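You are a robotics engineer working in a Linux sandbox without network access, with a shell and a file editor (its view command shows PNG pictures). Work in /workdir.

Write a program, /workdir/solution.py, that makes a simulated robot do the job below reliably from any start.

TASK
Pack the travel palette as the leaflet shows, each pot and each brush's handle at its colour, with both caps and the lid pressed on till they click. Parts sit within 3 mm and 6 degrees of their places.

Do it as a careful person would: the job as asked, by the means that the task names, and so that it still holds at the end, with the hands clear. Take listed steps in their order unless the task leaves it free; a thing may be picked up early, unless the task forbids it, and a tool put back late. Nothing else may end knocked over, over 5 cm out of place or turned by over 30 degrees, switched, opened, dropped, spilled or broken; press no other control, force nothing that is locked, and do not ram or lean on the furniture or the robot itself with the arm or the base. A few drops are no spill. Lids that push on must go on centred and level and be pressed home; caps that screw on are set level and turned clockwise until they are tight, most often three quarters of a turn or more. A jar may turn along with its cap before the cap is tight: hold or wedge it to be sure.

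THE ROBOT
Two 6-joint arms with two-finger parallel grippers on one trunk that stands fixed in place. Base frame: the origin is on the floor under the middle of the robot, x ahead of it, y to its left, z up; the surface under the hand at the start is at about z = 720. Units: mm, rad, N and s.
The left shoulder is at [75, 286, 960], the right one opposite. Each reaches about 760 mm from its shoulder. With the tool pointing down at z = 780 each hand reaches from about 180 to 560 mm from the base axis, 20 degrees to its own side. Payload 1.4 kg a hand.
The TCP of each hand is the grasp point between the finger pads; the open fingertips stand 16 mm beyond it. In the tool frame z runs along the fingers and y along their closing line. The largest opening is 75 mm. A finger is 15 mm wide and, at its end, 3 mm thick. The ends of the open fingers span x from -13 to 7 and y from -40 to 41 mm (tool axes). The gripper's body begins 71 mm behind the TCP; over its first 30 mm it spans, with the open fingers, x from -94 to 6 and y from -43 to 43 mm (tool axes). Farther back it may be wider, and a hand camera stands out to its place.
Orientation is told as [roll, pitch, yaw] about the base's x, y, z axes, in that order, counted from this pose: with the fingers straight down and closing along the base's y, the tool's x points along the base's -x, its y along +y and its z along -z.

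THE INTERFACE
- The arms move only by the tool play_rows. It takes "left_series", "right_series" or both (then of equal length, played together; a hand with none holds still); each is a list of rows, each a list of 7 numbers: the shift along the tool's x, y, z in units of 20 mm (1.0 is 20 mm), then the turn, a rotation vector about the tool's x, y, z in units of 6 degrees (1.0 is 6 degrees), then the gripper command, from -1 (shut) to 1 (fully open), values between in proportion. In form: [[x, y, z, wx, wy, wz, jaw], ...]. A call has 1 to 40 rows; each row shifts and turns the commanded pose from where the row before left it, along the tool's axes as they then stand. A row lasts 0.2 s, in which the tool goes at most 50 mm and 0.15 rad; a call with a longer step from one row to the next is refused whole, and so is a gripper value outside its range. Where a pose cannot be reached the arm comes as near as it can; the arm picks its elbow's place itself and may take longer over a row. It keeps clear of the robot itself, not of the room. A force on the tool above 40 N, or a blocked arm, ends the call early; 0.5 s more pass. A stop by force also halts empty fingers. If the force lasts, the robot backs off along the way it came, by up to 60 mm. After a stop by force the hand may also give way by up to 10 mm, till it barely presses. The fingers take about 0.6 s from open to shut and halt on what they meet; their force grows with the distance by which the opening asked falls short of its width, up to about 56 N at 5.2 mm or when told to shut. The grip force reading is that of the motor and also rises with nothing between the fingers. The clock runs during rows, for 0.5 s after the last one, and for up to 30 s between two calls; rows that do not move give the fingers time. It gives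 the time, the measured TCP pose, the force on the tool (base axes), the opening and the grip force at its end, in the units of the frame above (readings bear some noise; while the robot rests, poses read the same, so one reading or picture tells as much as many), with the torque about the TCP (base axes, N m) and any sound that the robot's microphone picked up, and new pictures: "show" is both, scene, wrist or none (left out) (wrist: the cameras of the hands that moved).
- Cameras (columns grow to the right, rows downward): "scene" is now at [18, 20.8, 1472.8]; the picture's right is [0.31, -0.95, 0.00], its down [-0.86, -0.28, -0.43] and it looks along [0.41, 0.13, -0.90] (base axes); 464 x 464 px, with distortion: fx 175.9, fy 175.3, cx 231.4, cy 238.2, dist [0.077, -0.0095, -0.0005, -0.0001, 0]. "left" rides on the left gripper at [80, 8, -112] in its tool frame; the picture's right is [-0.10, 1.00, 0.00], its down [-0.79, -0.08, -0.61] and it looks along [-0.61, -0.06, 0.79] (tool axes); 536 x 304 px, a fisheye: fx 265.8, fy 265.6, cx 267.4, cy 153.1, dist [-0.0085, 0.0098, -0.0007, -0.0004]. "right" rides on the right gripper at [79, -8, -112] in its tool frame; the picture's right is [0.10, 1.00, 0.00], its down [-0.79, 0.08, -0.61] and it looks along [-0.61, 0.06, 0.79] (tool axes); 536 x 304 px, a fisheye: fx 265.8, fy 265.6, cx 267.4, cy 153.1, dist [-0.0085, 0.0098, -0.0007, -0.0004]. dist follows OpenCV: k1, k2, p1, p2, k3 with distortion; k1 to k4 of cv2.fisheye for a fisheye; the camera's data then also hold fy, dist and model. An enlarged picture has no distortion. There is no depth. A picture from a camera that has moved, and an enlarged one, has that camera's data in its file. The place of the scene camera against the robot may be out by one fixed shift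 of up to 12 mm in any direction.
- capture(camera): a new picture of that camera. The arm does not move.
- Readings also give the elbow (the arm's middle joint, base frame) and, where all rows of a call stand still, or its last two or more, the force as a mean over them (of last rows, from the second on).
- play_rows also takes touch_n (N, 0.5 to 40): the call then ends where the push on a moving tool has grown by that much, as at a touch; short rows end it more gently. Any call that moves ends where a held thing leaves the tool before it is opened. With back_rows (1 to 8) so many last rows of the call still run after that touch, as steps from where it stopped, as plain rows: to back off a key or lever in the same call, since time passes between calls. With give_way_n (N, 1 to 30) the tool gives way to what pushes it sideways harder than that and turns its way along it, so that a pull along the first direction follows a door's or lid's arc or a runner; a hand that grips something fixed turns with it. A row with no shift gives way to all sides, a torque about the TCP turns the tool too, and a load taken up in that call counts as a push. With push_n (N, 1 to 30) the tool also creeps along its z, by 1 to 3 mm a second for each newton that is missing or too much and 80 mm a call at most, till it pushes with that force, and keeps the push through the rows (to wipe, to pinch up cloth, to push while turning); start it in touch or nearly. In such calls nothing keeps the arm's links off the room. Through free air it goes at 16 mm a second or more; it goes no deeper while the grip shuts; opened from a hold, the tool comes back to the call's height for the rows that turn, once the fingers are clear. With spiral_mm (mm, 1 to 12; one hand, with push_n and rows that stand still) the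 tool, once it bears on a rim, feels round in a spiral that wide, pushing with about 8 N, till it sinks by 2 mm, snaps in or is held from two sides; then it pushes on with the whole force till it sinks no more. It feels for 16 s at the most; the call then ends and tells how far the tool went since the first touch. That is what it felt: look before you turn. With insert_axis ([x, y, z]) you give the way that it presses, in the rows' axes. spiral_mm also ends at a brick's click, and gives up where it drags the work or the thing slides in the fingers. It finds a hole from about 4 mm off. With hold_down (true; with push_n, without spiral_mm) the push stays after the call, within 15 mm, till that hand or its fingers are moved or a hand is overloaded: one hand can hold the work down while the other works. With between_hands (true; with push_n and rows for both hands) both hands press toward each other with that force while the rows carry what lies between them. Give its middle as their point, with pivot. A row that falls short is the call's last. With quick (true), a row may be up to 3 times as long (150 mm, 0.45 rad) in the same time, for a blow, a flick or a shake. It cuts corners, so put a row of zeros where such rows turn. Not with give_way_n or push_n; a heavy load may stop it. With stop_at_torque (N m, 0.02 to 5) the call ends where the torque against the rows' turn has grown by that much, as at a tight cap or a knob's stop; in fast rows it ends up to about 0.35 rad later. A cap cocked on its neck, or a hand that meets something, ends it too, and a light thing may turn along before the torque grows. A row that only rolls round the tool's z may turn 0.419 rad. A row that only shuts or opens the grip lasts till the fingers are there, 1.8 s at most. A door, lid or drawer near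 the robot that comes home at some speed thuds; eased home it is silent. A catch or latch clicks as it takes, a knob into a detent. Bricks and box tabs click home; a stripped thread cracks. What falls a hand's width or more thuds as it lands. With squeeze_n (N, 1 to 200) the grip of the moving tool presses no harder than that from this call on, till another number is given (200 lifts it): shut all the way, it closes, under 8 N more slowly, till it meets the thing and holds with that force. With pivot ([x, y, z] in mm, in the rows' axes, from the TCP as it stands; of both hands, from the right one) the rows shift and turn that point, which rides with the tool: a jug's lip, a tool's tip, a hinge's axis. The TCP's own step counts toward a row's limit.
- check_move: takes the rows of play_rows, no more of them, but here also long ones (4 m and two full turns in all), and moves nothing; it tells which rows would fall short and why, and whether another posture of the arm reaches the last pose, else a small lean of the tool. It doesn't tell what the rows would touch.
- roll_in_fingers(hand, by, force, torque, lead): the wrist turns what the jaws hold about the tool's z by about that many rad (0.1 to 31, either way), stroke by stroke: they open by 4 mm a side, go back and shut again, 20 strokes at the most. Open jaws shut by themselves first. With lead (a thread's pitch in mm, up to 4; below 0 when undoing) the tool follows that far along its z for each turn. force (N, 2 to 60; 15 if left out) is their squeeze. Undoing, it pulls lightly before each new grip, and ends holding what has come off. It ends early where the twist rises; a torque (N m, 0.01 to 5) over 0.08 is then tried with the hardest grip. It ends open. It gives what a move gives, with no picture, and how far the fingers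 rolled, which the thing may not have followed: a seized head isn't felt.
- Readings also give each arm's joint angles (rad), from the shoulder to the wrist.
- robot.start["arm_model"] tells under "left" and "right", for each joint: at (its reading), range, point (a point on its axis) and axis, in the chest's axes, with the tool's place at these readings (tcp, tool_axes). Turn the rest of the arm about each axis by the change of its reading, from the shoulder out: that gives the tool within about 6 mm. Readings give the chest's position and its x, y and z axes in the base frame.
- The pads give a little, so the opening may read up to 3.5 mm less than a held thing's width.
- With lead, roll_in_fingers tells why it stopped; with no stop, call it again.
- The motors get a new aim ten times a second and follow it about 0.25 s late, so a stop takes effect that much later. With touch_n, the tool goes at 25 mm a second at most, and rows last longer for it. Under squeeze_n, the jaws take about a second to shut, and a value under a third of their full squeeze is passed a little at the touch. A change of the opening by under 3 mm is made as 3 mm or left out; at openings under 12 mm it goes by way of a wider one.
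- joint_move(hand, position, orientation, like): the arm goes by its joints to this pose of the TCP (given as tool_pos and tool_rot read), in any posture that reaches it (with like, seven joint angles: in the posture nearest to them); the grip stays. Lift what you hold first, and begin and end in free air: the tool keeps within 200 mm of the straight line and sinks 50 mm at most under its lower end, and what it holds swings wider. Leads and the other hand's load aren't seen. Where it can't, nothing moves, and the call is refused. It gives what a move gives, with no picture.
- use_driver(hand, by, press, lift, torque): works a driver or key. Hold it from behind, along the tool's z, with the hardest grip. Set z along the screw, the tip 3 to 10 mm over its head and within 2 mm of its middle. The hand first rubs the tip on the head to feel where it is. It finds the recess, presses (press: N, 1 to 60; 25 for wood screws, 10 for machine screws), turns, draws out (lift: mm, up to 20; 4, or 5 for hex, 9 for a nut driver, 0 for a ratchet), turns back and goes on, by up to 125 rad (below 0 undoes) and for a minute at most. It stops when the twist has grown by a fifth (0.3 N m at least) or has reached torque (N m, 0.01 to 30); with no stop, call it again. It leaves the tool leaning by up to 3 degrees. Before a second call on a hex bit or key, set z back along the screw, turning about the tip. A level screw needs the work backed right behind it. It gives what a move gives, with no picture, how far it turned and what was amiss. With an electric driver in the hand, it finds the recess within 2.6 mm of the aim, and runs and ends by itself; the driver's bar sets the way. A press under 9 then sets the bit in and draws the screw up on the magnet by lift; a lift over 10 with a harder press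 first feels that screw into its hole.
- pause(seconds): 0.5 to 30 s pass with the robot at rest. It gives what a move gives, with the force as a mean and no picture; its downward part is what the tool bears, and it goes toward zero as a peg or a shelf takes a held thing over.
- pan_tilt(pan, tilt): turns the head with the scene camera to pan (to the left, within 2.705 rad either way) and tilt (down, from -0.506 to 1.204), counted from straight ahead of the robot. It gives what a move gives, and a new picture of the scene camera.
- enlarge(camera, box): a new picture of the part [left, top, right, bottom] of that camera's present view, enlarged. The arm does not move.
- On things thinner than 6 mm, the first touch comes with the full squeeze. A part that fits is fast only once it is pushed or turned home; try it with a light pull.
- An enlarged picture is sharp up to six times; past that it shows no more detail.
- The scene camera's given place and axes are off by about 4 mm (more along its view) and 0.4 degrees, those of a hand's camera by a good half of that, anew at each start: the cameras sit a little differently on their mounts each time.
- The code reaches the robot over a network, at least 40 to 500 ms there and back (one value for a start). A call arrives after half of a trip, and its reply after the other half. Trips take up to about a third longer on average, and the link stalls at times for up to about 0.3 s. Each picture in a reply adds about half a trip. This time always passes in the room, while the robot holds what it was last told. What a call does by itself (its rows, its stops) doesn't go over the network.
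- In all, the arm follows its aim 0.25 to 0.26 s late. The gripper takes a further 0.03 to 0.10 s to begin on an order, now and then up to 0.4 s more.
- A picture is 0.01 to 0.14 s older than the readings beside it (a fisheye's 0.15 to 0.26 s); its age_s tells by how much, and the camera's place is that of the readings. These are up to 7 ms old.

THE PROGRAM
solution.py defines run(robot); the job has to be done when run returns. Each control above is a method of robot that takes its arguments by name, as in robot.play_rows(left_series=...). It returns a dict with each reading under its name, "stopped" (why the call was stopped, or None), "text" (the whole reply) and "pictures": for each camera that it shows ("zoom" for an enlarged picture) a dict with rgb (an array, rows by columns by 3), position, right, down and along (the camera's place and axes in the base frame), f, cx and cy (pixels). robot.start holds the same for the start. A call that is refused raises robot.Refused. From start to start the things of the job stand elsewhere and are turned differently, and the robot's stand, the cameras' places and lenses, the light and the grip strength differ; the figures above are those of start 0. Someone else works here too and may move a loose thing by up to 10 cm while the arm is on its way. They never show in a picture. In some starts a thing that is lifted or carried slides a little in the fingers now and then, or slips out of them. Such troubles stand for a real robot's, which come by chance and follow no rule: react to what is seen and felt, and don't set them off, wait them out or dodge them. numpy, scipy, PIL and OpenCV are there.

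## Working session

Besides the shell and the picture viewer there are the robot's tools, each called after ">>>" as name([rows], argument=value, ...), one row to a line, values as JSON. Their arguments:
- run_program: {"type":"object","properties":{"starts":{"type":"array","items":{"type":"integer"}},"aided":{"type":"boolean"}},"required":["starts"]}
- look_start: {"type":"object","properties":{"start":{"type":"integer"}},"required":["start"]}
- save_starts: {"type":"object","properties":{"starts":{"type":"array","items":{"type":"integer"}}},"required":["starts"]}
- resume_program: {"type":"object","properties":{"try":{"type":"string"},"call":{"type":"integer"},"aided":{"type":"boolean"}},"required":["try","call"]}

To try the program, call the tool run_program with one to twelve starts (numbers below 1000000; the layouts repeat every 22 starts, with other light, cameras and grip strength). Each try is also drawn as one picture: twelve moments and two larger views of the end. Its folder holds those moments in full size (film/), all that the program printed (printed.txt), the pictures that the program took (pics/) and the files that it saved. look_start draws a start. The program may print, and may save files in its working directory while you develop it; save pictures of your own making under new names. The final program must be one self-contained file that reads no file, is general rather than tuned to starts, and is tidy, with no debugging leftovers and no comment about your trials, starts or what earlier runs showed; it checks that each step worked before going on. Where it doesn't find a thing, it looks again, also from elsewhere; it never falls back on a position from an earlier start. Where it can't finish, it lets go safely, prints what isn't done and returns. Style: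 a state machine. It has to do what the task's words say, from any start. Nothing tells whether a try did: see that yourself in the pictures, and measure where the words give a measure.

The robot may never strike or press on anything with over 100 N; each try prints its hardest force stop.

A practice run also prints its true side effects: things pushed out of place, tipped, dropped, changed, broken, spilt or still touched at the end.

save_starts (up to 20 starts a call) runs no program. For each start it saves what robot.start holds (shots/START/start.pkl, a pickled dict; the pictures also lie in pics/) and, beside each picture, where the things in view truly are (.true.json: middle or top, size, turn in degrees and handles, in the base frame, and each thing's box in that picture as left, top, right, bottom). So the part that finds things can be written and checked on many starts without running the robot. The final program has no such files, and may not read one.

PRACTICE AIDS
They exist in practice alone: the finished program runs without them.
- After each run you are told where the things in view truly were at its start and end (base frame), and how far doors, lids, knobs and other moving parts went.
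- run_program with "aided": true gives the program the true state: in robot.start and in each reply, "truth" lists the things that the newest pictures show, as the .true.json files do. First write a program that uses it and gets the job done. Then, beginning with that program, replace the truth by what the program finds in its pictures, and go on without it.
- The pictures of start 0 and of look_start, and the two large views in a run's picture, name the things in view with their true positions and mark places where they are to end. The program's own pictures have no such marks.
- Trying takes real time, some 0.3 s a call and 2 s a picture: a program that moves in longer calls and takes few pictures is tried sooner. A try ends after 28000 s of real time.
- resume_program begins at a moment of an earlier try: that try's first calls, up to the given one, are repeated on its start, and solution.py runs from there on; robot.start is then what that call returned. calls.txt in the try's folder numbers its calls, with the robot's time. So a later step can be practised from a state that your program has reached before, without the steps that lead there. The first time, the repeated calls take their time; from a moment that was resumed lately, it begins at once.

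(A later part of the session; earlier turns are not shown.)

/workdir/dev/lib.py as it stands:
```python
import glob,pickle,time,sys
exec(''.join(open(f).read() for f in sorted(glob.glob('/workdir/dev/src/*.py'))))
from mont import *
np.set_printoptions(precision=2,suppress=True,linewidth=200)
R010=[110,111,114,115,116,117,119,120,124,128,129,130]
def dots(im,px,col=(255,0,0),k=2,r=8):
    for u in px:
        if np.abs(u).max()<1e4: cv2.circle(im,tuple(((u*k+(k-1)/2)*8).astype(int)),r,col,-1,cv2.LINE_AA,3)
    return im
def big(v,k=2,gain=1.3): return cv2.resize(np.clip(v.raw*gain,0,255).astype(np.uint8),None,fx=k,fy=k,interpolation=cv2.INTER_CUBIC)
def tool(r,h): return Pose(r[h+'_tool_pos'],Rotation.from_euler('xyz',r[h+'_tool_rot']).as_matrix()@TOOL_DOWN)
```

```bash
cd /workdir/dev && cat src/h_task.py
```

```text
# ---------------------------------------------------------------- the head

class Head:
    """The scene camera; the tray tells by how much its given pose is off."""

    def __init__(self, robot):
        self.robot, self.correction, self.balance, self.wide = robot, Pose(), np.ones(3), None

    def face(self, point):
        pan = float(np.arctan2(point[1] - 60, point[0]))
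        self.wide = self.robot.pan_tilt(pan=pan, tilt=1.0)["pictures"]["scene"]

    def look(self, frame, area):
        """An enlarged view of an area (x0, x1, y0, y1) in a frame, with the robot's shelf masked."""
        wide = self.wide
        local = (self.correction @ camera_pose(wide)).inv(frame(corners_of((*area, 0, 10))))
        matrix = np.array([[wide["f"], 0, wide["cx"]], [0, wide["fy"], wide["cy"]], [0, 0, 1]])
        pixels = cv2.projectPoints(local, np.zeros(3), np.zeros(3), matrix, np.array(wide["dist"]))[0][:, 0]
        box = np.clip(np.r_[pixels.min(0), pixels.max(0)], 0, len(wide["rgb"]) - 1)
        picture = self.robot.enlarge(camera="scene", box=[int(v) for v in box])["pictures"]["zoom"]
        view = View(picture, self.correction @ camera_pose(picture), self.balance)
        view.cover(view.free, self.correction(corners_of(SHELF)))
        return view


# ---------------------------------------------------------------- the job

TRAY_AREA = (-170, 170, -190, 190)
SURVEY_AREAS = (TRAY_AREA, (-200, 240, -470, -170), (-170, 170, 170, 480))
TRAY_TURNS = np.radians(np.arange(-12, 13, 3))
STOWED = {"aside": (300, 440, 930, 30 * DEG), "parked": (30, 590, 950, 90 * DEG)}
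FOUND = 1.05
# How far above its place a part is still clear of what takes it, and how far above it may come to bear.
ENTRY = {"pot": DECK - WELL_FLOOR, "cap": 8.0, "brush": RIB_TOP - NOTCH + 2, "lid": LIP - LEDGE}
BEARING = {"pot": 4.0, "cap": 5.5, "brush": 3.5, "lid": 5.5}
# Where a part is aimed, from its place, each time that it doesn't go in.
NUDGES = np.array([(0, 0, 0), (0, 0, 0), (1.5, 0, 0), (-1.5, 0, 0), (0, 1.5, 0), (0, -1.5, 0)])
MOST_ATTEMPTS, MOST_TROUBLES = 14, 20


class Packer:
    """The state machine: each state is a method that gives the next one."""

    def __init__(self, robot):
        self.robot, self.head, self.parts = robot, Head(robot), leaflet_parts()
        self.arms = [Arm(robot, "left"), Arm(robot, "right")]
        self.stowed = {arm: None for arm in self.arms}
        self.ground = Ground(Pose(), np.full(Ground.SIZE, BOARD_Z + 80, np.float32))
        self.board = self.tray = self.arm = self.part = self.move = self.held = None
        self.shunned, self.audited, self.troubles, self.misses = [], False, 0, 0

    def run(self):
        state = self.find_tray
        while state and self.troubles < MOST_TROUBLES + 4:
            try:
                state = state()
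            except (Trouble, self.robot.Refused, np.linalg.LinAlgError, cv2.error) as trouble:
                print("Trouble in %s: %s" % (state.__name__, trouble))
                self.troubles += 1
                state = self.recover
        undone = [part.name for part in self.parts if not part.packed]
        print("Not done: " + ", ".join(undone) if undone else "The palette is packed.")

    # ---- the world

    def others(self, part):
        return [other for other in self.parts if other is not part and other.pose is not None]

    def pot_under(self, cap):
        return next(part for part in self.parts if part.kind == "pot" and part.paint == cap.paint)

    def set_tray(self, pose):
        """Takes note of where the tray stands; what is packed goes with it."""
        tray = Pose([*pose.p[:2], BOARD_Z], swing(pose.axis, Z) @ pose.R)
        for part in self.parts:
            if part.packed:
                part.pose = tray @ self.tray.inv @ part.pose
        self.board, self.tray = self.board or tray, tray
        self.ground = Ground.bare(self.board, tray)

    def goal(self, part):
        """A part's place in the world; a cap's is on its pot, which has some play in its well."""
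        goal = self.tray @ part.goal
        if part.kind == "cap":
            play = (self.pot_under(part).pose.p - goal.p) * [1, 1, 0]
            goal = goal.shifted(play / max(norm(play), 1))
        return goal

    def support(self, part):
        """What a part may rest on."""
        return self.ground.with_parts([other for other in self.others(part) if other.packed])

    def seated(self, part, pose):
        """The nearest pose in which a part rests level on something, or None."""
        goal = self.goal(part) if part.kind != "cap" or self.pot_under(part).packed else None
        if goal and norm((pose.p - goal.p) * [1, 1, 0.5 if part.snaps else 2]) < 8:
            return squared(Pose([*pose.p[:2], goal.p[2]], pose.R)) if part.clicked == part.snaps else None
        return self.support(part).seated(part, pose)

    def in_place(self, part):
        miss = part.pose - aligned(part, self.goal(part), part.pose)
        if part.snaps:
            return part.clicked and norm(miss[:2]) < 12
        return norm(miss[:3]) < (2 if part.slim and part.attempts < 3 else 2.8) and norm(miss[3:]) < 5 * DEG

    def aim(self):
        """The tool's pose that puts the held part at its place."""
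        move, part = self.move, self.part
        place = aligned(part, self.goal(part), move.place).shifted(NUDGES[self.misses]) if move.final else move.place
        return aligned(part, place, place @ move.grip @ self.held) @ self.held.inv

    # ---- moving about

    def travel(self, pose):
        self.stowed[self.arm] = None
        if self.held is None:
            self.arm.travel(pose, self.ground.with_parts(self.others(None)))
        else:
            load = self.held(np.vstack([self.part.shape.skin, *self.part.shape.solids]))
            self.arm.travel(pose, self.ground.with_parts(self.others(self.part)), load)

    def stow(self, arm, where):
        """Takes an arm to the side ("aside") or out of the head's sight ("parked")."""
        if self.stowed[arm] not in (where, "parked"):
            x, y, z, yaw = STOWED[where]
            pose = Pose([x, arm.side * y, z], tool_axes(arm.side * yaw, 0))
            arm.travel(pose, self.ground.with_parts(self.others(None)), height=860)
            self.stowed[arm] = where

    def call_on(self, arm):
        """Makes room for an arm, which is to work next."""
        self.arm = arm
        self.stow(next(other for other in self.arms if other is not arm), "aside")

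    def viewpoint(self, point, height, turned=0.0, least_pitch=0.0):
        """A pose at a height over the board from which the hand's camera sees a point, or None."""
        arm, poses = self.arm, []
        offset = point - arm.links.points[0]
        for extra, pitch in itertools.product((0, 45, -45, 90, -90), np.arange(least_pitch, 50 * DEG, 5 * DEG)):
            R = tool_axes(np.arctan2(offset[1], offset[0]) + turned + extra * DEG, pitch)
            eye, ray = R @ arm.mount.p, R @ [-0.48, 0, 0.88]
            poses.append(Pose(point - eye - ray * (point[2] - eye[2] - BOARD_Z - height) / ray[2], R))
        q, possible = arm.postures(np.array([pose.p for pose in poses]), np.array([pose.R for pose in poses]))
        possible &= (q[:, 2] > 0.6) & (arm.links.shelf_room(q) > 30)
        return poses[possible.argmax()] if possible.any() else None

    # ---- looking

    def unhidden(self, view, part):
        """The mask of a view without the parts that may hide this one (or the tray, for None)."""
        free = view.free.copy()
        for other in self.others(part):
            if part is None or view.depth(other.pose.p) < view.depth(part.pose.p) - 8:
                view.cover(free, other.pose(other.shape.hull), 4)
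        return free

    def sight_tray(self, view, doubtful=False):
        """Finds the tray in a view, where it is expected or within a hand's width of that."""
        free = self.unhidden(view, None)
        if view.shows(TRAY_MARKS(self.tray, view.pose.p)[0], free).sum() < 50:
            return None
        fits = [Fit(self.tray)]
        for reach in () if doubtful else (14, 50):
            if fits[-1].support < 0.72:
                near = slide_edges(view, TRAY_MARKS, self.tray, reach, free)
                fits.append(fit_tray(view, near, spread(10, 0.04), free))
        rough = fits[-1].support < 0.72 and search_tray(view, self.tray, 110, TRAY_TURNS)
        if rough:
            fits.append(fit_tray(view, rough, spread(30, 0.1), free, 8))
        fit = max(fits, key=lambda fit: fit.support)
        return fit if fit.support > 0.55 and fit.matched > 60 else None

    def anchor(self, view):
        """Learns the arm's errors from the tray, if a view shows enough of it."""
        arm = self.arm
        fit = self.sight_tray(view, not arm.calibrated)
        if fit is None:
            return False
        if not arm.calibrated:
            gains = white_balance(view, fit.pose)
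            arm.balance = arm.balance if gains is None else gains
        elif norm((fit.pose.p - self.tray.p)[:2]) > 20:
            if fit.support < 0.75:
                return False
            self.set_tray(fit.pose)
        arm.learn(fit.pose, self.tray, fit.information, np.r_[[0.2] * 3, [0.001] * 3])
        view.pose = arm.camera
        return True

    def sight_near(self, view, part, slack):
        """Finds a part within some mm of its last known pose; in deep shadow its edges alone tell."""
        free, ground = self.unhidden(view, part), self.support(part)
        known = part.pose if ground.uneven(part.pose.p) else squared(part.pose)
        reach = int(np.clip(slack * view.f / view.depth(known.p), 3, 24))
        starts = known, slide_edges(view, part.shape.edges, known, reach, free)
        fits = [fit_part(view, part, start, spread(4, [0.03, 0.03, 0.1]), free) for start in starts]
        if part.slim:
            poses = [known.nudged(np.r_[0, 0, 0, Z * angle * DEG]) for angle in (0, -2, 2, -5, 5)]
        else:
            poses = [known] + ground.stances(part, known.p, 9) * (slack > 10 or part.kind == "cap")
        fits += best_stances(view, part, poses, ground, free, slack)
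        fits = [fit for fit in fits if fit.score > FOUND or (fit.support > 0.55 and fit.score > 0.6)]
        return max(fits, key=lambda fit: fit.merit, default=None)

    def sight(self, view, part, slack):
        """Finds a part near its last known pose or, failing that, anywhere in a view."""
        fit = part.pose and self.sight_near(view, part, slack)
        if fit:
            return fit
        twins = [other for other in self.others(part) if other.paint == part.paint and other.slim == part.slim]
        return next((fit for fit in search_part(view, part, self.support(part), view.free) if fit.score > FOUND
                     and all(norm(fit.pose.p - twin.pose.p) > 22 for twin in twins if not twin.lost)), None)

    def track(self, slack, box=CLOSE):
        """Measures the part while it isn't held, and learns from the tray or from what the part rests on."""
        arm, part = self.arm, self.part
        view = arm.look(box)
        anchored = self.anchor(view)
        fit = self.sight(view, part, slack)
        part.lost = fit is None
        if part.lost:
            return False
        known, part.pose = part.pose, fit.pose
        free, leans = self.unhidden(view, part), leaning(fit.pose)
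        fit = fit_part(view, part, fit.pose, spread(10, 0.1), free)
        in_hand, rest = arm.tool.inv @ fit.pose, not leans and self.seated(part, fit.pose)
        if rest and not anchored and part.kind != "brush":
            stayed = known is not None and norm(rest.p - known.p) < 12 and not part.slim
            across, tilt = 3 if stayed else 300, 0.05 if part.slim else 0.015
            arm.learn(fit.pose, Pose([*(known if stayed else rest).p[:2], rest.p[2]], rest.R), fit.information,
                      np.array([across, across, 1, tilt, tilt, 3]))
            view.pose = arm.camera
        part.pose = arm.tool @ in_hand
        rest = not leans and self.seated(part, part.pose)
        if rest:
            level = fit_part(view, part, part.pose, spread([8, 8, 0.05], [0.001, 0.001, 0.1]), free, rest)
            part.pose = level.pose if level.support > fit.support - 0.15 else part.pose
        return True

    def sight_held(self, view):
        """Finds the held part: as it was, slid in the fingers, or turned in them too; the simpler, the likelier."""
        part, tool = self.part, self.arm.tool
        expected, axes = tool @ self.held, np.kron(np.eye(2), tool.R)

        def fits(starts, slide, pitch):
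            roll = 0.001 if part.kind == "lid" else 0.01
            prior = axes @ spread([slide, 0.3, slide], [roll, pitch, roll]) @ axes.T
            return [fit_part(view, part, start, prior, view.free, expected) for start in starts]

        def slid(angles):
            poses = [expected.nudged(np.r_[0, 0, 0, tool.R[:, 1] * angle * DEG]) for angle in angles]
            return [pose for _, pose in match_colours(view, part, poses, 10, view.free)]
        dropped = [expected.shifted(-Z * drop) for drop in (0, 3, 6)]
        options = [(fit, 0) for fit in fits([expected], 1, 0.001)]
        options += [(fit, 0.12) for fit in fits(dropped + slid([0]), 4, 0.001)]
        options += [(fit, 0.25 if part.kind == "cap" else 0.45) for fit in fits(slid(range(-25, 26, 10)), 4, 0.15)
                    if norm((fit.pose - expected)[3:]) > 5 * DEG]
        return max(options, key=lambda option: option[0].merit - option[1])[0]

    def inspect(self):
        """Measures the held part and the tray; tells whether the tray was seen."""
        arm, part = self.arm, self.part
        view = arm.look(CLOSE)
        fit = self.sight_held(view)
        if fit.support > 0.5:
            self.held = arm.tool.inv @ fit.pose
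        part.pose = arm.tool @ self.held
        anchored = self.anchor(view) or (self.move.final and self.anchor(arm.look(WIDE)))
        part.pose = arm.tool @ self.held
        return anchored

    def misfit(self):
        """How far sideways any point of the held part is from where it is aimed."""
        points = self.held(self.part.shape.skin)
        return norm((self.aim()(points) - self.arm.tool(points))[:, :2], axis=1).max()

    # ---- the states

    def find_tray(self):
        """Finds the tray with the head's camera, which fixes the world's frame."""
        for arm in self.arms:
            self.stow(arm, "parked")
        for y in (180, -120, 480):
            guess = Pose([440, y, BOARD_Z])
            self.head.face(guess.p)
            rough = search_tray(self.head.look(guess, (-230, 230, -280, 280)), guess, 200, TRAY_TURNS)
            if rough is None:
                continue
            self.head.face(rough.p)
            view = self.head.look(rough, TRAY_AREA)
            rough = search_tray(view, rough, 30, TRAY_TURNS) or rough
            fit = fit_tray(view, rough, spread(30, [0.02, 0.02, 0.1]), reach=3)
            if fit.support > 0.7:
                self.set_tray(fit.pose)
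                self.head.correction, self.head.balance = self.tray @ fit.pose.inv, white_balance(view, fit.pose)
                return self.survey
        raise Trouble("the tray isn't in sight")

    def survey(self):
        """Checks with the head's camera that what is packed is still there, and finds all that isn't."""
        for arm in self.arms:
            self.stow(arm, "parked")
        views = [self.head.look(self.board, area) for area in SURVEY_AREAS]
        fit = self.sight_tray(views[0])
        if fit and norm((fit.pose.p - self.tray.p)[:2]) > 2:
            self.set_tray(fit.pose)
        covered = [self.pot_under(part) for part in self.parts if part.kind == "cap" and part.clicked]
        for part in self.parts:
            if part.packed and part not in covered and not self.parts[-1].packed:
                fit = self.sight_near(views[0], part, 5)
                part.packed = fit is not None and norm((fit.pose.p - part.pose.p)[:2]) < 4
        for view, part in itertools.product(views, self.parts):
            part.lost = not part.packed
            if part.packed:
                view.cover(view.free, part.pose(part.shape.hull), 2)
        sightings = [(part, fit) for part in self.parts if part.lost for view in views
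                     for fit in search_part(view, part, self.support(part), view.free) if fit.score > FOUND]
        for part, fit in sorted(sightings, key=lambda sighting: -sighting[1].score):
            taken = any(other.slim == part.slim and norm(other.pose.p - fit.pose.p) < (9 if part.slim else 22)
                        for other in self.parts if not other.lost and not other.packed)
            if part.lost and not taken:
                part.pose, part.lost = not leaning(fit.pose) and self.seated(part, fit.pose) or fit.pose, False
        return self.choose

    def choose(self):
        """Plans the next move of the first part that isn't packed."""
        self.move, self.part = None, next((part for part in self.parts if not part.packed), None)
        part = self.part
        if part is None or part.attempts >= MOST_ATTEMPTS:
            return self.finish
        if part.kind == "lid" and not self.audited:
            self.audited = True
            return self.survey
        if part.lost:
            return self.seek
        self.move = Planner(self.arms, self.ground.with_parts(self.others(part)), part, self.shunned).plan(self.goal(part))
        if self.move is None:
            part.attempts += 3
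            return self.seek
        self.call_on(self.move.arm)
        return self.approach if self.arm.calibrated else self.calibrate

    def calibrate(self):
        """Learns an arm's errors from several views of the tray."""
        arm, fingers, anchors = self.arm, False, 0
        arm.set_opening(FULL_OPENING)
        for y, height, turned, pitch in ((0, 140, 0, 0), (-50, 110, 30, 0), (50, 110, -30, 0), (0, 90, 0, 25)):
            pose = self.viewpoint(self.tray([0, y + 20 + 50 * min(arm.side, 0), DECK]), height, turned * DEG, pitch * DEG)
            if pose:
                self.travel(pose)
                view = arm.look(WIDE)
                fingers = fingers or arm.find_fingers(view)
                anchors += self.anchor(view)
        if not fingers or anchors < 2:
            raise Trouble("the %s hand couldn't find its bearings" % arm.hand)
        arm.calibrated = True
        return self.choose

    def seek(self):
        """Looks for the part with the hands' cameras, where it last was and then ever farther off."""
        part = self.part
        points = [self.board([x, y, 10]) for x in (-170, 0, 170) for y in range(-420, 421, 120)]
        last = points[1] if part.pose is None else part.pose.p
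        for point in sorted(points + [last], key=lambda point: norm(point - last)):
            self.call_on(self.arms[int(point[1] < 0)])
            if not self.arm.calibrated:
                return self.calibrate
            pose = self.viewpoint(point, 110)
            if pose:
                self.arm.jaw = 1.0
                self.travel(pose)
                if self.track(22, WIDE):
                    part.packed = self.in_place(part)
                    return self.choose
        part.attempts += MOST_ATTEMPTS // 2
        raise Trouble("the %s isn't in sight" % part.name)

    def approach(self):
        """Brings the open fingers over the part and finds it from there."""
        move, arm, part = self.move, self.arm, self.part
        part.attempts += 1
        arm.jaw = 2 * move.opening / FULL_OPENING - 1
        self.travel((move.source @ move.grip).shifted(Z * HOVER))
        if not self.track(22):
            raise Trouble("the %s isn't where it was" % part.name)
        part.packed, source = self.in_place(part), aligned(part, part.pose, move.source)
        change, move.source = source - move.source, source
        return self.choose if part.packed or norm(change[:3]) > 10 or norm(change[3:]) > 0.2 else self.grasp

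    def grasp(self):
        move, arm, part = self.move, self.arm, self.part
        arm.step((move.source @ move.grip).shifted(Z * (HOVER - 10)), 10)
        arm.step((move.source @ move.grip).shifted(Z * 11), 10)
        if not self.track(6) or norm(part.pose.p - move.source.p) > 8:
            raise Trouble("the %s isn't between the fingers" % part.name)
        move.source = aligned(part, part.pose, move.source)
        arm.settle((move.source @ move.grip).shifted(Z * 5), 1.0)
        if arm.lower((move.source @ move.grip).p[2]) > 3:
            raise Trouble("the fingers met something by the %s" % part.name)
        arm.set_opening(0, squeeze_n=SQUEEZE[part.kind])
        if not -5 < arm.opening - WIDTH[part.kind] < 2.5:
            raise Trouble("the fingers didn't close on the %s" % part.name)
        self.held, arm.least_opening = between_pads(part, arm.tool.inv @ move.source), 0.6 * arm.opening
        self.misses = 0
        return self.carry

    def carry(self):
        """Takes the part to over its place, high enough to clear the neighbours if the arm is off."""
        arm, part, hover = self.arm, self.part, Z * (ENTRY[self.part.kind] + 32)
        self.travel(self.aim().shifted(hover))
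        anchored = self.inspect()
        for _ in range(2):
            if self.misfit() > 6:
                (self.travel if self.misfit() > 25 else arm.step)(self.aim().shifted(hover))
                anchored = self.inspect()
        if not self.move.final:
            return self.set_down
        if not anchored and part.attempts < 3:
            raise Trouble("the tray isn't in sight")
        if not arm.postures(self.aim().p[None], self.aim().R[None])[1][0]:
            raise Trouble("the %s can't be put in as it is held" % part.name)
        return self.insert

    def set_down(self):
        """Sets the part down at a resting place."""
        self.arm.step(self.aim().shifted(Z * 16))
        self.arm.settle(self.aim().shifted(Z * 8), 2)
        self.arm.lower(self.aim().p[2] - 8)
        return self.release

    def insert(self):
        """Lines the part up just over its place, and lowers it in."""
        arm, part, entry = self.arm, self.part, ENTRY[self.part.kind]
        arm.step(self.aim().shifted(Z * (entry + 12)), 8)
        for _ in range(4):
            arm.settle(self.aim().shifted(Z * (entry + 4)), 0.7)
            if self.inspect() and self.misfit() < 1.2:
                break
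        else:
            arm.settle(self.aim().shifted(Z * (entry + 3)), 0.7)
        arm.clicked = False
        if arm.lower(self.aim().p[2] - 2) - 2 > BEARING[part.kind]:
            return self.lift_again
        return self.press if part.snaps else self.release

    def press(self):
        self.part.clicked = self.arm.press() or self.part.clicked
        self.arm.relax()
        return self.release if self.part.clicked else self.lift_again

    def lift_again(self):
        """Takes the part off a place that it didn't go into, for another go."""
        self.arm.relax()
        self.arm.step(self.arm.tool.shifted(Z * (ENTRY[self.part.kind] + 14)))
        if self.misses + 1 == len(NUDGES):
            raise Trouble("the %s doesn't go into its place" % self.part.name)
        self.misses += 1
        self.inspect()
        return self.insert

    def release(self):
        arm, part = self.arm, self.part
        arm.relax()
        part.pose, self.held = self.aim() @ self.held, None
        arm.set_opening(opening_to_leave(part))
        there = arm.tool
        arm.step(there.shifted(Z * 12))
        arm.step(there.shifted(Z * 34), 10)
        return self.verify

    def verify(self):
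        part = self.part
        if not self.track(8 if self.move.final else 22):
            raise Trouble("the %s isn't where it was put" % part.name)
        part.packed = self.in_place(part)
        return self.choose

    def recover(self):
        """Takes a held part back to where it was, or else lets go of it gently, and takes stock."""
        arm, move, holding = self.arm, self.move, self.arm and self.arm.least_opening
        if move and (holding or self.held is None and not self.part.lost):
            self.shunned.append((arm, (move.place if holding else move.source) @ move.grip))
        if holding and move.place is not move.source:
            arm.relax()
            self.move, self.misses = Move(arm, move.grip, move.source, move.source, False, move.opening), 0
            return self.carry
        if self.held is not None:
            self.part.pose, self.held = arm.tool @ self.held, None
        self.move = None
        if move:
            arm.least_opening = None
            if holding:
                arm.lower(TABLE_Z)
            arm.relax()
            arm.set_opening(max(arm.opening, opening_to_leave(self.part)))
            arm.step(arm.tool.shifted(Z * 30))
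        if self.troubles >= MOST_TROUBLES:
            return self.finish
        return self.survey if self.tray else self.find_tray

    def finish(self):
        for arm in self.arms:
            self.stow(arm, "parked")


def run(robot):
    Packer(robot).run()
```

```bash
cd /workdir/dev && export OMP_NUM_THREADS=1 && (python t10.py 0 1 2 3 4 5 6 7 8 9 10 > o1.txt 2>&1 & python t10.py 11 12 13 14 15 16 17 18 19 20 21 > o2.txt 2>&1; wait); cat o1.txt o2.txt
```

```text
0 [465. 180.] 31s moves 22 rows 1945 slack 0.12 shelf 35 
1 [415.  80.] 23s moves 18 rows 1603 slack 0.16 shelf 10 
2 [415. 130.] 25s moves 19 rows 1622 slack 0.11 shelf 28 
3 [465. 130.] 28s moves 22 rows 1897 slack 0.10 shelf 31 
4 [515. 230.] 28s moves 22 rows 1930 slack 0.13 shelf 52 orap R24/50>48/49@376,0
5 [415.  80.] 31s moves 17 rows 1507 slack 0.09 shelf 20 blap R0/25>59/25@276,-100 | blap R59/-24>144/49@276,50
6 [465. 230.] 30s moves 21 rows 1822 slack 0.09 shelf 38 orap R0/40>119/40@326,0 | orap R119/-34>59/47@326,0
7 [415. 280.] 22s moves 18 rows 1600 slack 0.06 shelf 31 
8 [465. 280.] 22s moves 18 rows 1594 slack 0.04 shelf 49 
9 [415. 130.] 22s moves 18 rows 1536 slack 0.05 shelf 21 
10 [515.  80.] 28s moves 22 rows 1941 slack 0.03 shelf 64 orap R0/45>36/45@376,0
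11 [365. 230.] 24s moves 16 rows 1483 slack 0.14 shelf 8 
12 [415. 280.] 21s moves 17 rows 1505 slack 0.05 shelf 32 
13 [415.  80.] 21s moves 17 rows 1477 slack 0.09 shelf 21 
14 [415. 230.] 37s moves 21 rows 1757 slack 0.09 shelf 12 orap R0/30>89/30@276,-150 | orap R89/-24>96/49@276,0
15 [415. 280.] 20s moves 17 rows 1501 slack 0.05 shelf 25 
16 [465. 130.] 28s moves 22 rows 1901 slack 0.10 shelf 36 
17 [415. 230.] 24s moves 19 rows 1615 slack 0.09 shelf 27 
18 [415. 230.] 20s moves 17 rows 1484 slack 0.17 shelf 32 
19 [465. 230.] 32s moves 22 rows 1924 slack 0.05 shelf 30 blap R0/35>119/35@326,-50 | blap R119/-39>48/41@326,0 | orap R12/39>48/39@326,0
20 [365. 280.] 44s moves 18 rows 1585 slack 0.03 shelf 7 orap R0/25>89/25@306,-50 | orap R89/0>59/0@246,-50 | orap R59/-24>132/49@226,0
21 [465. 130.] 28s moves 22 rows 1896 slack 0.09 shelf 36 
```

```bash
cd /workdir/dev && cat src/f_arm.py src/g_plan.py | cut -c1-200 | head -c 29000
```

```text
# ---------------------------------------------------------------- the arms

class Trouble(Exception):
    """A step didn't go as planned."""


# A finger in the tool's frame, from its tip back: z, far side x, thickness. Its near side is straight.
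FINGER = np.array([(16, -5, 2.2), (12, -8, 2.6), (8, -11.9, 3.3), (4, -15.5, 4.0), (0, -18.7, 4.75),
                   (-6, -22.5, 5.8), (-12, -26.5, 6.8), (-25, -45, 12.15), (-40, -70, 18.6),
                   (-54, -94, 24.1), (-66, -94, 27)])
FINGER_NEAR, FULL_OPENING = 5.8, 75.0
GRIPPER_BODY = (-94, 7, -62, 62, -100, -60)
# Links' masses (kg) for the gravity term of the error model: upper arm, forearm, wrist, roll, gripper.
MASSES = (1.4, 1.0, 0.45, 0.4, 0.7)
# The joints' stiffness (N mm / rad), and by how much each trails its command for friction.
STIFFNESS = np.array([80e3, 80e3, 80e3, 10e3, 10e3, 10e3])
FRICTION = np.array([1.2, 5.5, 1.5, 2.2, 1.8, 1.5]) * 1e-3
# The shelf that the arms stand on, and balls (x, y, z, radius) about the hand that must keep off it;
# the last three lie on the camera's line of sight.
SHELF = np.array([-100, 163, -435, 435, 829, 855])
HAND_BALLS = np.array([(0, 0, 0, 38), (80, 8, -112, 20), (80, -8, -112, 20), (-40, 0, -130, 50), (0, 0, -170, 50)]
                      + [(x, y, -85, 34) for x in (0, -60) for y in (45, -45)]
                      + [(x, 0, 44 - 2 * x, -6.5) for x in (50, 60, 70)])
CLEARANCE = 22.0
# Parts of a hand camera's picture that show the fingers and what lies under the camera.
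CLOSE, WIDE = (124, 0, 412, 180), (80, 0, 456, 180)


def finger_slices(opening, side):
    return np.array([[(x, side * (opening / 2 + y), z) for x in (far, FINGER_NEAR) for y in (0, thick)]
                     for z, far, thick in FINGER])


def finger_outline(opening):
    """The fingers' edges as their own camera sees them against the background."""
    edges = []
    for side in (1, -1):
        slices = finger_slices(opening, side)
        edges += [segment(a, b, 3) for a, b in zip(slices[1:9, 3], slices[2:10, 3])]
        edges += [segment(a, b, 3) for a, b in zip(slices[2:6, 0], slices[3:7, 0])]
    points, tangents = joined(edges)
    return lambda pose, eye: (pose(points), tangents @ pose.R.T)


def apply(matrices, vectors):
    return np.einsum("...ij,...j->...i", matrices, vectors)


def skew(v):
    return np.cross(np.eye(3), v[..., None, :])


class Linkage:
    """An arm's nominal kinematics, for many postures at once."""
    JOINTS = [0, 1, 3, 4, 5, 6]

    def __init__(self, start, hand):
        model, chest = start["arm_model"][hand], np.array(start["chest position"])
        self.at, self.limits, points, axes = (np.array(model[key])[self.JOINTS] for key in ("at", "range", "point", "axis"))
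        self.points, self.axes = points + chest, unit(axes)
        u, _, v = np.linalg.svd(np.array(model["tool_axes"]).T)
        self.tool = Pose(np.array(model["tcp"]) + chest, u @ v)

    def chain(self, q):
        """The tool's positions and rotations, and the joints' points and axes."""
        R, shift, points, axes = np.tile(np.eye(3), (len(q), 1, 1)), np.zeros((len(q), 3)), [], []
        for point, axis, angle in zip(self.points, self.axes, (q - self.at).T):
            points.append(R @ point + shift)
            axes.append(R @ axis)
            cross, angle = skew(axis), angle[:, None, None]
            R = R @ (np.eye(3) + np.sin(angle) * cross + (1 - np.cos(angle)) * (cross @ cross))
            shift = points[-1] - R @ point
        return R @ self.tool.p + shift, R @ self.tool.R, np.stack(points, 1), np.stack(axes, 1)

    def pose(self, q):
        p, R, _, _ = self.chain(q[None])
        return Pose(p[0], R[0])

    def shelf_room(self, q):
        p, R, _, _ = self.chain(q)
        centres = p[:, None] + HAND_BALLS[:, :3] @ R.transpose(0, 2, 1)
        outside = np.maximum(SHELF[0::2] - centres, centres - SHELF[1::2]).clip(0)
        return (norm(outside, axis=2) - HAND_BALLS[:, 3]).min(1)

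    def slack(self, q):
        """How far each posture is from a joint's end, a stretched elbow or a shoulder that leans back."""
        return np.c_[q - self.limits[:, 0], self.limits[:, 1] - q, q[:, 2] - 0.33, q[:, 1] + 0.33].min(1)

    @staticmethod
    def jacobian(p, points, axes):
        return np.concatenate([np.cross(axes, p[:, None] - points), axes], 2).transpose(0, 2, 1)

    def first_guess(self, p, R):
        def heading(v):
            return np.arctan2(v[..., 1], v[..., 0])
        q = np.tile([0, 0.7, 1.3, 1.3, self.at[4], 0], (len(p), 1))
        swung = heading(p - 200 * R[:, :, 2] - self.points[0]) - heading(self.points[3] - self.points[0])
        q[:, 0] = self.at[0] + swung * np.sign(self.axes[0, 2])
        rolled = heading(R[:, :, 1]) - heading(self.tool.R[:, 1]) - swung
        q[:, 5] = self.at[5] + rolled * np.sign(self.axes[5, 2])
        q[:, [0, 5]] = (q[:, [0, 5]] + np.pi) % (2 * np.pi) - np.pi
        return q

    def solve(self, p, R, q=None, rounds=12):
        """Joint angles for tool poses, and by how much they miss."""
        q = self.first_guess(p, R) if q is None else q
        weight = np.r_[1, 1, 1, 200, 200, 200]
        for _ in range(rounds):
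            reached, rotation, points, axes = self.chain(q)
            miss = np.c_[p - reached, turn_of(R @ rotation.transpose(0, 2, 1))] * weight
            if np.abs(miss).max() < 0.02:
                break
            J = self.jacobian(reached, points, axes) * weight[:, None]
            Jt = J.transpose(0, 2, 1)
            step = np.linalg.solve(Jt @ J + 30 * np.eye(6), Jt @ miss[..., None])[..., 0]
            q = np.clip(q + step / np.maximum(1, np.abs(step).max(1, keepdims=True) / 0.4), *self.limits.T)
        return q, norm(miss, axis=1)

    def error_terms(self, q, lash):
        """How the tool's true pose differs from its reading for one unit of each error of the arm."""
        p, R, points, axes = self.chain(q)
        J = self.jacobian(p, points, axes)
        centres = np.stack([points[:, 1:3].mean(1), points[:, 2:4].mean(1), points[:, 4], points[:, 5],
                            p - R @ [40, 0, 90]], 1)
        moments = np.cross(centres[:, None] - points[:, :, None], -9.81e-3 * Z) * np.triu(np.ones((6, 5)), -1)[..., None]
        load = np.einsum("njmk,m,njk->nj", moments, MASSES, axes)[:, None]
        rigid = np.zeros((len(q), 6, 14))
        rigid[:, :, :6] = np.eye(6)
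        rigid[:, :3, 3:6] = -skew(p - points[:, 0])
        rigid[:, 3:, 6:9] = rigid[:, :3, 9:12] = R
        rigid[:, :3, 12:] = unit(np.diff(points[:, 1:4], axis=1)).transpose(0, 2, 1)
        ripples = [J * wave(2 * q[:, None]) for wave in (np.sin, np.cos)]
        return np.concatenate([J, J, J * load, J * np.tanh(load / 0.05), J * lash, *ripples, rigid], 2)


# Deviations of those errors: passing ones, joint offsets, sag, play under load, play on reversal,
# ripple, the base's shift and tilt, the hand's turn and shift on the wrist, and the links' lengths.
PASSING = np.array([0.0025, 0.002, 0.003, 0.003, 0.002, 0.005])
ERROR_SPREAD = np.r_[PASSING, [0.035] * 6, 0, 0.003, 0.006, 0.02, 0.02, 0, 0, 0, 0, 0.01, 0.003, 0,
                     0.003, 0.0015, 0.0015, 0.0015, 0.002, 0.005, [0.003] * 12,
                     [7] * 3, [0.008] * 3, [0.004] * 3, [1.5] * 3, 2, 2]


class Arm:
    """Moves one arm to true poses in the world, by way of a learnt model of its errors."""

    def __init__(self, robot, hand):
        self.robot, self.hand = robot, hand
        self.side = 1 if hand == "left" else -1
        self.links = Linkage(robot.start, hand)
        self.errors, self.doubt = np.zeros(len(ERROR_SPREAD)), np.diag(ERROR_SPREAD ** 2)
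        self.q, self.lash = self.links.at, np.zeros(6)
        self.read(robot.start)
        self.wish, self.drag, self.command, self.jaw = self.q, np.zeros(6), self.reading, 1.0
        self.mount = self.given_mount = self.reading.inv @ camera_pose(robot.start["pictures"][hand])
        self.balance, self.calibrated = np.ones(3), False
        self.least_opening, self.clicked = None, False

    # ---- where the tool is

    def read(self, reply):
        self.opening, self.push = reply[self.hand + "_opening"], reply[self.hand + "_contact_force"][2]
        self.take_joints(np.array(reply[self.hand + "_joint angles"])[Linkage.JOINTS])

    def take_joints(self, q):
        keep = np.ones(len(self.errors))
        keep[:6] = np.exp(-(np.abs(q - self.q) + 0.3 * norm(q - self.q) + 0.002) / 0.15)
        self.errors = self.errors * keep
        self.doubt *= np.outer(keep, keep)
        self.doubt[:6, :6] += np.diag(PASSING ** 2 * (1 - keep[:6] ** 2))
        self.lash, self.q = self.lash_at(q), q
        self.reading, self.terms = self.links.pose(q), self.links.error_terms(q[None], self.lash)[0]

    def lash_at(self, q):
        return np.clip(self.lash + (q - self.q) / 0.006, -1, 1)

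    @property
    def tool(self):
        return self.reading.nudged(self.terms @ self.errors)

    @property
    def camera(self):
        return self.tool @ self.mount

    def learn(self, seen, true, information, leeway):
        """Updates the error model: a thing was seen at one pose and is, within a leeway, at another."""
        weight = np.linalg.solve(np.eye(6) + information @ np.diag(np.square(leeway)), information)
        lever = np.eye(6)
        lever[:3, 3:] = -skew(seen.p - self.tool.p)
        H, in_hand, before = lever @ self.terms, self.tool.inv @ seen, self.errors
        gain = self.doubt @ H.T @ np.linalg.solve(np.eye(6) + weight @ H @ self.doubt @ H.T, weight)
        for _ in range(3):
            self.errors = before + gain @ ((true - self.tool @ in_hand) + H @ (self.errors - before))
        self.doubt = self.doubt - gain @ H @ self.doubt
        self.doubt = (self.doubt + self.doubt.T) / 2

    def lasting_errors(self, q):
        return self.links.error_terms(q, np.zeros(6))[:, :, 6:] @ self.errors[6:]

    def postures(self, p, R):
        """Joint angles that truly bring the tool to these poses, and whether the arm can take them."""
        q, _ = self.links.solve(p, R, rounds=7)
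        error = self.lasting_errors(q)
        q, miss = self.links.solve(p - error[:, :3], turn(-error[:, 3:]) @ R, q, rounds=7)
        return q, (miss < 1) & (self.links.slack(q) > 0.03) & (self.links.shelf_room(q) > 6)

    def posture_near(self, pose):
        """Joint angles for a pose or, if need be, for one that is farther in or out or more upright."""
        outward = unit((pose.p - self.links.points[0]) * [1, 1, 0])
        righting = turn_of(swing(pose.axis, 0.2 * outward - Z))
        changes = itertools.product(range(-120, 121, 5), (0, 0.1, 0.25, 0.5, 1))
        shifts, shares = np.array(sorted(changes, key=lambda change: abs(change[0]) + 150 * change[1])).T
        q, possible = self.postures(pose.p + np.outer(shifts, outward), turn(np.outer(shares, righting)) @ pose.R)
        if not possible.any():
            raise Trouble("the %s arm can't get there" % self.hand)
        return q[possible.argmax()]

    def joints_for(self, pose):
        """What the joints will read when the tool is truly at a pose nearby."""
        q = self.q
        for _ in range(4):
            errors = self.errors.copy()
            errors[:6] *= np.exp(-np.abs(q - self.q) / 0.15)
            reading = pose.nudged(-self.links.error_terms(q[None], self.lash_at(q))[0] @ errors)
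            q = (q + 3 * self.links.solve(reading.p[None], reading.R[None], q[None])[0][0]) / 4
        return q

    # ---- moving

    def play(self, wishes, **options):
        """Plays one row for each set of joint angles, leading each joint by its friction."""
        rows, before = [], (self.wish, self.drag, self.command)
        for wish in wishes:
            self.drag = np.clip(self.drag + (wish - self.wish) / 0.0015, -1, 1)
            command = self.links.pose(wish + self.drag * FRICTION)
            step, self.wish, self.command = self.command.inv @ command, wish, command
            rows.append([float(v) for v in (*step.p / 20, *turn_of(step.R) / (6 * DEG), self.jaw)])
        try:
            reply = self.robot.play_rows(**{self.hand + "_series": rows}, **options)
        except self.robot.Refused as refusal:
            self.wish, self.drag, self.command = before
            raise Trouble("a move of the %s arm was refused: %s" % (self.hand, refusal))
        self.read(reply)
        self.clicked |= any(word in str(reply.get("heard")) for word in ("snap", "click"))
        fault = reply["stopped"] or next((line for line in reply["text"].splitlines() if "out of reach" in line), None)
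        if fault:
            self.wish, self.drag, self.command = self.q, np.zeros(6), self.reading
        if self.least_opening and self.opening < self.least_opening:
            self.least_opening = None
            raise Trouble("the part slipped out of the %s hand" % self.hand)
        if fault:
            raise Trouble("the %s arm was held up: %s" % (self.hand, fault))

    def follow(self, *legs):
        """Commands legs (joint angles, mm a row) that are straight in the joints, with a rest after each."""
        wishes, last = [], self.wish
        for wish, pace in legs:
            wish = np.clip(wish, self.links.limits[:, 0] + 0.02, self.links.limits[:, 1] - 0.02)
            p, R, _, _ = self.links.chain(np.linspace(last, wish, 9))
            turns = norm(turn_of(R[1:] @ R[:-1].transpose(0, 2, 1)), axis=1)
            count = max(8 * norm(np.diff(p, axis=0), axis=1).max() / pace, 8 * turns.max() / 0.11,
                        np.abs(wish - last).max() / 0.13)
            wishes += [*np.linspace(last, wish, int(count) + 2)[1:], wish]
            last = wish
        for first in range(0, len(wishes), 40):
            self.play(wishes[first:first + 40])

    def travel(self, pose, ground, load=np.zeros((0, 3)), height=0.0):
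        """Rises over all that is in the way, goes across and comes down at a pose; load is in the tool's frame."""
        start, points = self.tool, np.vstack([self.outline(FULL_OPENING), load])
        for _ in range(10):
            ends = [self.posture_near(end.shifted(Z * max(height - end.p[2], 0))) for end in (start, pose)]
            q = np.linspace(*ends, 50)
            (p, R, _, _), error = self.links.chain(q), self.lasting_errors(q)
            p, R = p + error[:, :3], turn(error[:, 3:]) @ R
            swept = p[:, None] + points @ R.transpose(0, 2, 1)
            lack = (ground.under(swept, 15) - swept[..., 2]).max(1) + CLEARANCE
            lack = np.maximum(lack, 15 * (self.links.shelf_room(q) < 5))
            if lack.max() < 1:
                break
            height = max(height, p[lack.argmax(), 2]) + lack.max() + 1
        else:
            raise Trouble("the %s arm has no free way" % self.hand)
        legs = [(ends[1], 35)] + [(self.posture_near(pose), 18)] * bool(height > pose.p[2])
        if height > start.p[2]:
            legs[:0] = [(self.joints_for(start.shifted(Z * min(height - start.p[2], 20))), 12), (ends[0], 20)]
        self.follow(*legs)

    def step(self, pose, pace=6):
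        """Goes to a true pose nearby, making up for what the joints have fallen short so far."""
        self.follow((self.joints_for(pose) + np.clip(self.wish - self.q, -0.015, 0.015), pace))

    def settle(self, pose, tolerance, tries=3):
        for _ in range(tries):
            self.step(pose)
            miss = pose - self.tool
            if norm(miss[:2]) < tolerance and abs(miss[2]) < 2 and norm(miss[3:]) < 0.012 * tolerance:
                break

    def lower(self, height):
        """Lowers the tool straight down till it is at a height or bears on something; gives the gap that is left."""
        start, lead, free_push, sunk = self.tool, self.wish - self.q, max(self.push, 0), 0.0
        while self.tool.p[2] - height > 0.7:
            sunk += min(self.tool.p[2] - height, 3.5)
            self.follow((self.joints_for(start.shifted(-Z * sunk)) + lead, 4))
            if sunk - (start.p[2] - self.tool.p[2]) > 6 or self.push > free_push + 4.5:
                break
        return self.tool.p[2] - height

    def press(self):
        """Pushes straight down ever harder till something clicks; tells whether it did."""
        for force in (10, 16, 22, 28, 33):
            if not self.clicked:
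                p, _, points, axes = self.links.chain(self.q[None])
                self.follow((self.q - self.links.jacobian(p, points, axes)[0, 2] * force / STIFFNESS, 7))
        return self.clicked

    def relax(self):
        """Takes the push off the tool without moving it."""
        for _ in range(3):
            if np.abs(self.wish - self.q).max() > 0.004:
                self.follow((self.q, 15))

    def set_opening(self, opening, **options):
        self.jaw, self.least_opening = float(np.clip(2 * opening / FULL_OPENING - 1, -1, 1)), None
        self.play([self.wish] * 2, **options)

    # ---- seeing

    def look(self, box):
        """A view from the hand's camera, with the hand itself masked."""
        picture = self.robot.enlarge(camera=self.hand, box=list(box))["pictures"]["zoom"]
        reading = camera_pose(picture) @ self.given_mount.inv
        self.take_joints(self.links.solve(reading.p[None], reading.R[None], self.q[None])[0][0])
        view = View(picture, self.camera, self.balance)
        view.cover(view.free, self.tool(corners_of(GRIPPER_BODY)), 6)
        for side in (1, -1):
            slices = self.tool(finger_slices(self.opening, side))
            for pair in zip(slices, slices[1:]):
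                view.cover(view.free, np.vstack(pair), 5 if self.calibrated else 14)
        return view

    def find_fingers(self, view):
        """Corrects the camera's place on its mount by where the open fingers show in a view."""
        outline, everywhere = finger_outline(self.opening), np.ones_like(view.free)
        start = slide_edges(view, outline, self.tool, 20, everywhere)
        fit = fit_edges(view, outline, start, spread(3, 0.002), (6, 4, 2, 2), everywhere, self.tool)
        shift = self.tool.inv(fit.pose.p)
        if fit.support < 0.75 or norm(shift) > 16:
            return False
        self.mount = self.mount.shifted(-shift)
        view.pose = self.camera
        return True

    def outline(self, opening):
        """Points of the hand that may touch something, in the tool's frame."""
        points = []
        for side in (1, -1):
            slices = finger_slices(opening, side)
            share = np.linspace(0, len(slices) - 1, 17)
            points += [np.stack([np.interp(share, np.arange(len(slices)), slices[:, corner, k]) for k in range(3)], 1)
                       for corner in range(4)]
        points.append(joined(rectangle(*GRIPPER_BODY[:4], GRIPPER_BODY[5], 5))[0])
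        points.append(self.mount(corners_of((-17, 17, -17, 17, -24, 4))))
        return np.vstack(points)


# ---------------------------------------------------------------- planning

WIDTH = {"pot": 34.3, "cap": 34.6, "brush": 9.2, "lid": 13.3}
SQUEEZE = {"pot": 25, "cap": 25, "brush": 20, "lid": 45}
PLACING_LEAN = {"pot": 28 * DEG, "cap": 18 * DEG, "brush": 30 * DEG, "lid": 15 * DEG}
STEP_COST, NO_WAY, HOVER = 3.0, 1e3, 45.0


def opening_to_take(part):
    return WIDTH[part.kind] + (15 if part.kind != "lid" else 26)


def opening_to_leave(part):
    return WIDTH[part.kind] + (7 if part.kind != "brush" else 5)


def grips(part, raised):
    """Poses of the tool in the part's frame; a brush that is raised on ribs can be taken deeper."""
    def grip(R, point, depth):
        return Pose(point - R[:, 2] * depth, R)

    def over(tip_z, pitch, depth):
        """Takes an upright thing about its axis, the lowest of the fingertips at tip_z."""
        lift = (16 - depth) * np.cos(pitch) + 5.5 * abs(np.sin(pitch))
        return grip(tool_axes(0, pitch), Z * (tip_z + lift), depth)
    pitches = np.radians(np.arange(-30, 53, 5))
    if part.kind == "cap":
        return [over(2.5 - CAP_HALF, pitch * DEG, 11) for pitch in range(-65, 61, 5)]
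    if part.kind == "lid":
        return [over(2.5 - HANDLE_HALF[2], pitch, 9) for pitch in pitches]
    if part.kind == "brush":
        depth = 11 if raised else 14
        return [grip(swing(X, Z) @ tool_axes(yaw, pitch), Z * station, depth)
                for yaw in (0, np.pi) for pitch in pitches for station in (-20, -5)]
    upright = [over(15.5 - POT_HALF, pitch, 4 if pitch < 38 * DEG else 8) for pitch in pitches]
    return upright + [grip(tool_axes(0, side * pitch * DEG), Z * 3, 7) for side in (1, -1) for pitch in range(55, 141, 5)]


def alike(part, pose):
    """All poses that put the part in the same place."""
    if part.kind == "brush":
        return [pose]
    if part.kind == "lid":
        return [pose, pose @ Pose(R=turn(Z * np.pi))]
    if abs(pose.axis[2]) < 0.5:
        across = unit(np.cross(Z, pose.axis))
        return [Pose(pose.p, np.c_[np.cross(y, pose.axis), y, pose.axis]) for y in (across, -across)]
    return [Pose(pose.p, swing(Z, pose.axis) @ turn(Z * spin)) for spin in np.radians(np.arange(0, 360, 12))]


def aligned(part, pose, like):
    """Of the poses that put the part in the same place, the one that is turned most like another."""
    if part.kind == "lid":
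        return min(alike(part, pose), key=lambda other: norm((other - like)[3:]))
    return Pose(pose.p, swing(like.axis, pose.axis) @ like.R)


def between_pads(part, pose):
    """A part's pose in the tool's frame once the closing pads have centred and squared it."""
    if part.kind == "lid":
        across = pose.R[:, 1] * np.sign(pose.R[1, 1])
    else:
        across = unit(Y - pose.axis * pose.axis[1])
    return Pose(pose.p * [1, 0, 1], swing(across, Y) @ pose.R)


@dataclass
class Move:
    """One pick and place: the part's poses before and after, and the tool's pose in the part's frame."""
    arm: Arm
    grip: Pose
    source: Pose
    place: Pose
    final: bool
    opening: float


class Planner:
    """Finds the cheapest chain of moves that takes a part to its place."""

    def __init__(self, arms, ground, part, shunned):
        self.arms, self.ground, self.part, self.shunned = arms, ground, part, shunned
        self.grips = grips(part, part.pose.p[2] - ground.under(part.pose([0, 0, -12]), 10) > 9)

    def costs(self, arm, p, R, opening):
        """What it costs to have the tool at these poses: for reach, lean and want of room."""
        cost = np.full(len(p), NO_WAY)
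        index = np.flatnonzero((R[:, 2, 2] < -0.62) & (norm((p - 240 * R[:, :, 2] - arm.links.points[0])[:, :2], axis=1) < 590))
        points = p[index, None] + arm.outline(opening) @ R[index].transpose(0, 2, 1)
        room = {margin: (points[..., 2] - self.ground.under(points, margin)).min(1) for margin in (1, 3, 6, 10)}
        crowding = 2.5 * (room[3] < 1) + 0.8 * (room[6] < 1) + 0.3 * (room[10] < 1)
        index, crowding = index[room[1] > 0.5], crowding[room[1] > 0.5]
        if len(index):
            p, R = p[index], R[index]
            q, possible = arm.postures(p + HOVER * Z, R)
            low = arm.links.solve(p - arm.lasting_errors(q)[:, :3], arm.links.chain(q)[1], q, rounds=3)[0]
            shelf = np.minimum(arm.links.shelf_room(q), arm.links.shelf_room(low))
            slack = np.minimum(arm.links.slack(q), arm.links.slack(low))
            lean = np.arccos(np.clip(-R[:, 2, 2], -1, 1))
            total = (crowding + (lean / (28 * DEG)) ** 2 + 0.3 * (R[:, 2, 0] > 0.05) + 0.25 * q[:, 5] ** 2
                     + 10 * np.clip(0.95 - q[:, 2], 0, 1) ** 2 + 12 * np.clip(0.3 - slack, 0, 1) ** 2
                     + 3 * np.clip(1 - shelf / 35, 0, 1))
            for other, pose in self.shunned:
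                similar = (norm(p - pose.p, axis=1) < 25) & (np.sum(R * pose.R, axis=(1, 2)) > 2.9)
                total += 4 * (similar & (other is arm))
            cost[index] = np.where(possible & (slack > 0.05) & (shelf > 8), total, NO_WAY)
        return cost

    def table(self, arm, poses, opening, extra=0.0):
        """For each grip, the cheapest of these poses of the part: costs and poses."""
        R, p = np.array([pose.R for pose in poses])[:, None], np.array([pose.p for pose in poses])[:, None]
        tool_p = p + apply(R, np.array([grip.p for grip in self.grips]))
        tool_R = R @ np.array([grip.R for grip in self.grips])
        cost = self.costs(arm, tool_p.reshape(-1, 3), tool_R.reshape(-1, 3, 3), opening).reshape(len(poses), -1)
        cost += np.reshape(extra, (-1, 1))
        return cost.min(0), [poses[i] for i in cost.argmin(0)]

    def spots(self, count):
        """Free, flat spots on the board that are near to both arms."""
        grid = np.array(list(itertools.product(np.arange(-139, 140, 20), np.arange(-410, 200, 10), [0])), float)
        points = self.ground.board(grid)
        points = points[self.ground.under(points, 24) < BOARD_Z + 1]
        reach = np.max([norm((points - arm.links.points[0])[:, :2], axis=1) for arm in self.arms], axis=0)
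        chosen = []
        for point in points[np.argsort(reach + 60 * (self.ground.under(points, 55) > BOARD_Z + LIP + 2))]:
            if len(chosen) < count and all(norm(point - other) > 45 for other in chosen):
                chosen.append(point)
        return chosen

    def set_on(self, spot, R):
        return Pose(spot - Z * (self.part.shape.hull @ R[2]).min(), R)

    def stations(self, count):
        """Resting places on the way: the poses there, and (pose, cost) for each way to set the part down."""
        stations, toppled = [], self.part.pose.axis[2] < 0.5
        for spot in self.spots(count):
            upright = alike(self.part, self.set_on(spot, np.eye(3)))
            leans = (0, -8, 8, -16, 16) if toppled else (0, -12, 12, -24, 24) if leaning(self.part.pose) else (0,)
            stations.append((upright, [(self.set_on(spot, pose.R @ turn(Y * lean * DEG)), (lean / 10) ** 2)
                                       for pose in upright for lean in leans]))
            for heading in np.radians(np.arange(0, 360, 30)) if toppled else ():
                lying = alike(self.part, self.set_on(spot, turn(Z * heading) @ swing(Z, X)))
                leans = (0,) if self.part.pose.axis[2] > -0.5 else (0, -10, 10)
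                stations.append((lying, [(self.set_on(spot, pose.R @ turn(Y * lean * DEG)), (lean / 10) ** 2)
                                         for pose in lying for lean in leans]))
        return stations

    def first_move(self, goal, opening, spots=0):
        """The first move of the cheapest chain by way of so many spots, and the chain's cost."""
        part = self.part
        goals = alike(part, goal)
        if part.kind == "brush":
            goals = [aligned(part, goal, part.pose)]
        stations = [(alike(part, part.pose), []), *self.stations(spots), ([], [(pose, 0) for pose in goals])]
        steepness = np.array([angle_between((goals[0] @ grip).axis, -Z) for grip in self.grips]) / PLACING_LEAN[part.kind]
        best, first = np.full((len(stations),) * 2, NO_WAY), {}
        for arm in self.arms:
            leave = {i: self.table(arm, poses, opening_to_take(part) if i else opening)
                     for i, (poses, _) in enumerate(stations) if poses}
            arrive = {j: self.table(arm, [way[0] for way in ways], opening_to_leave(part), [way[1] for way in ways])
                      for j, (_, ways) in enumerate(stations) if ways}
            for i, j in itertools.product(leave, arrive):
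                final = j == len(stations) - 1
                total = leave[i][0] + arrive[j][0] + STEP_COST
                total += final * (np.minimum(steepness, 3) ** 4 + 12 * (i == 0 and leaning(part.pose)))
                k = total.argmin()
                if total[k] < best[i, j]:
                    best[i, j] = total[k]
                    first[i, j] = Move(arm, self.grips[k], leave[i][1][k], arrive[j][1][k], final, opening)
        rest = np.r_[np.full(len(stations) - 1, NO_WAY), 0]
        for _ in range(4):
            rest = np.minimum(rest, (best + rest).min(1))
        j = 1 + (best[0] + rest)[1:].argmin()
        return (first[0, j], rest[0]) if rest[0] < NO_WAY else (None, NO_WAY)

    def plan(self, goal):
        """The next move toward a goal, with the fingers less wide open where there is no other way; or None."""
        for opening in (opening_to_take(self.part), opening_to_leave(self.part)):
            move, cost = self.first_move(goal, opening)
            for spots in () if self.part.slim else (2, 6):
                if cost > 2 * STEP_COST + (0.5 if spots == 2 else 14):
                    move, cost = self.first_move(goal, opening, spots)
            if move:
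                return move
```

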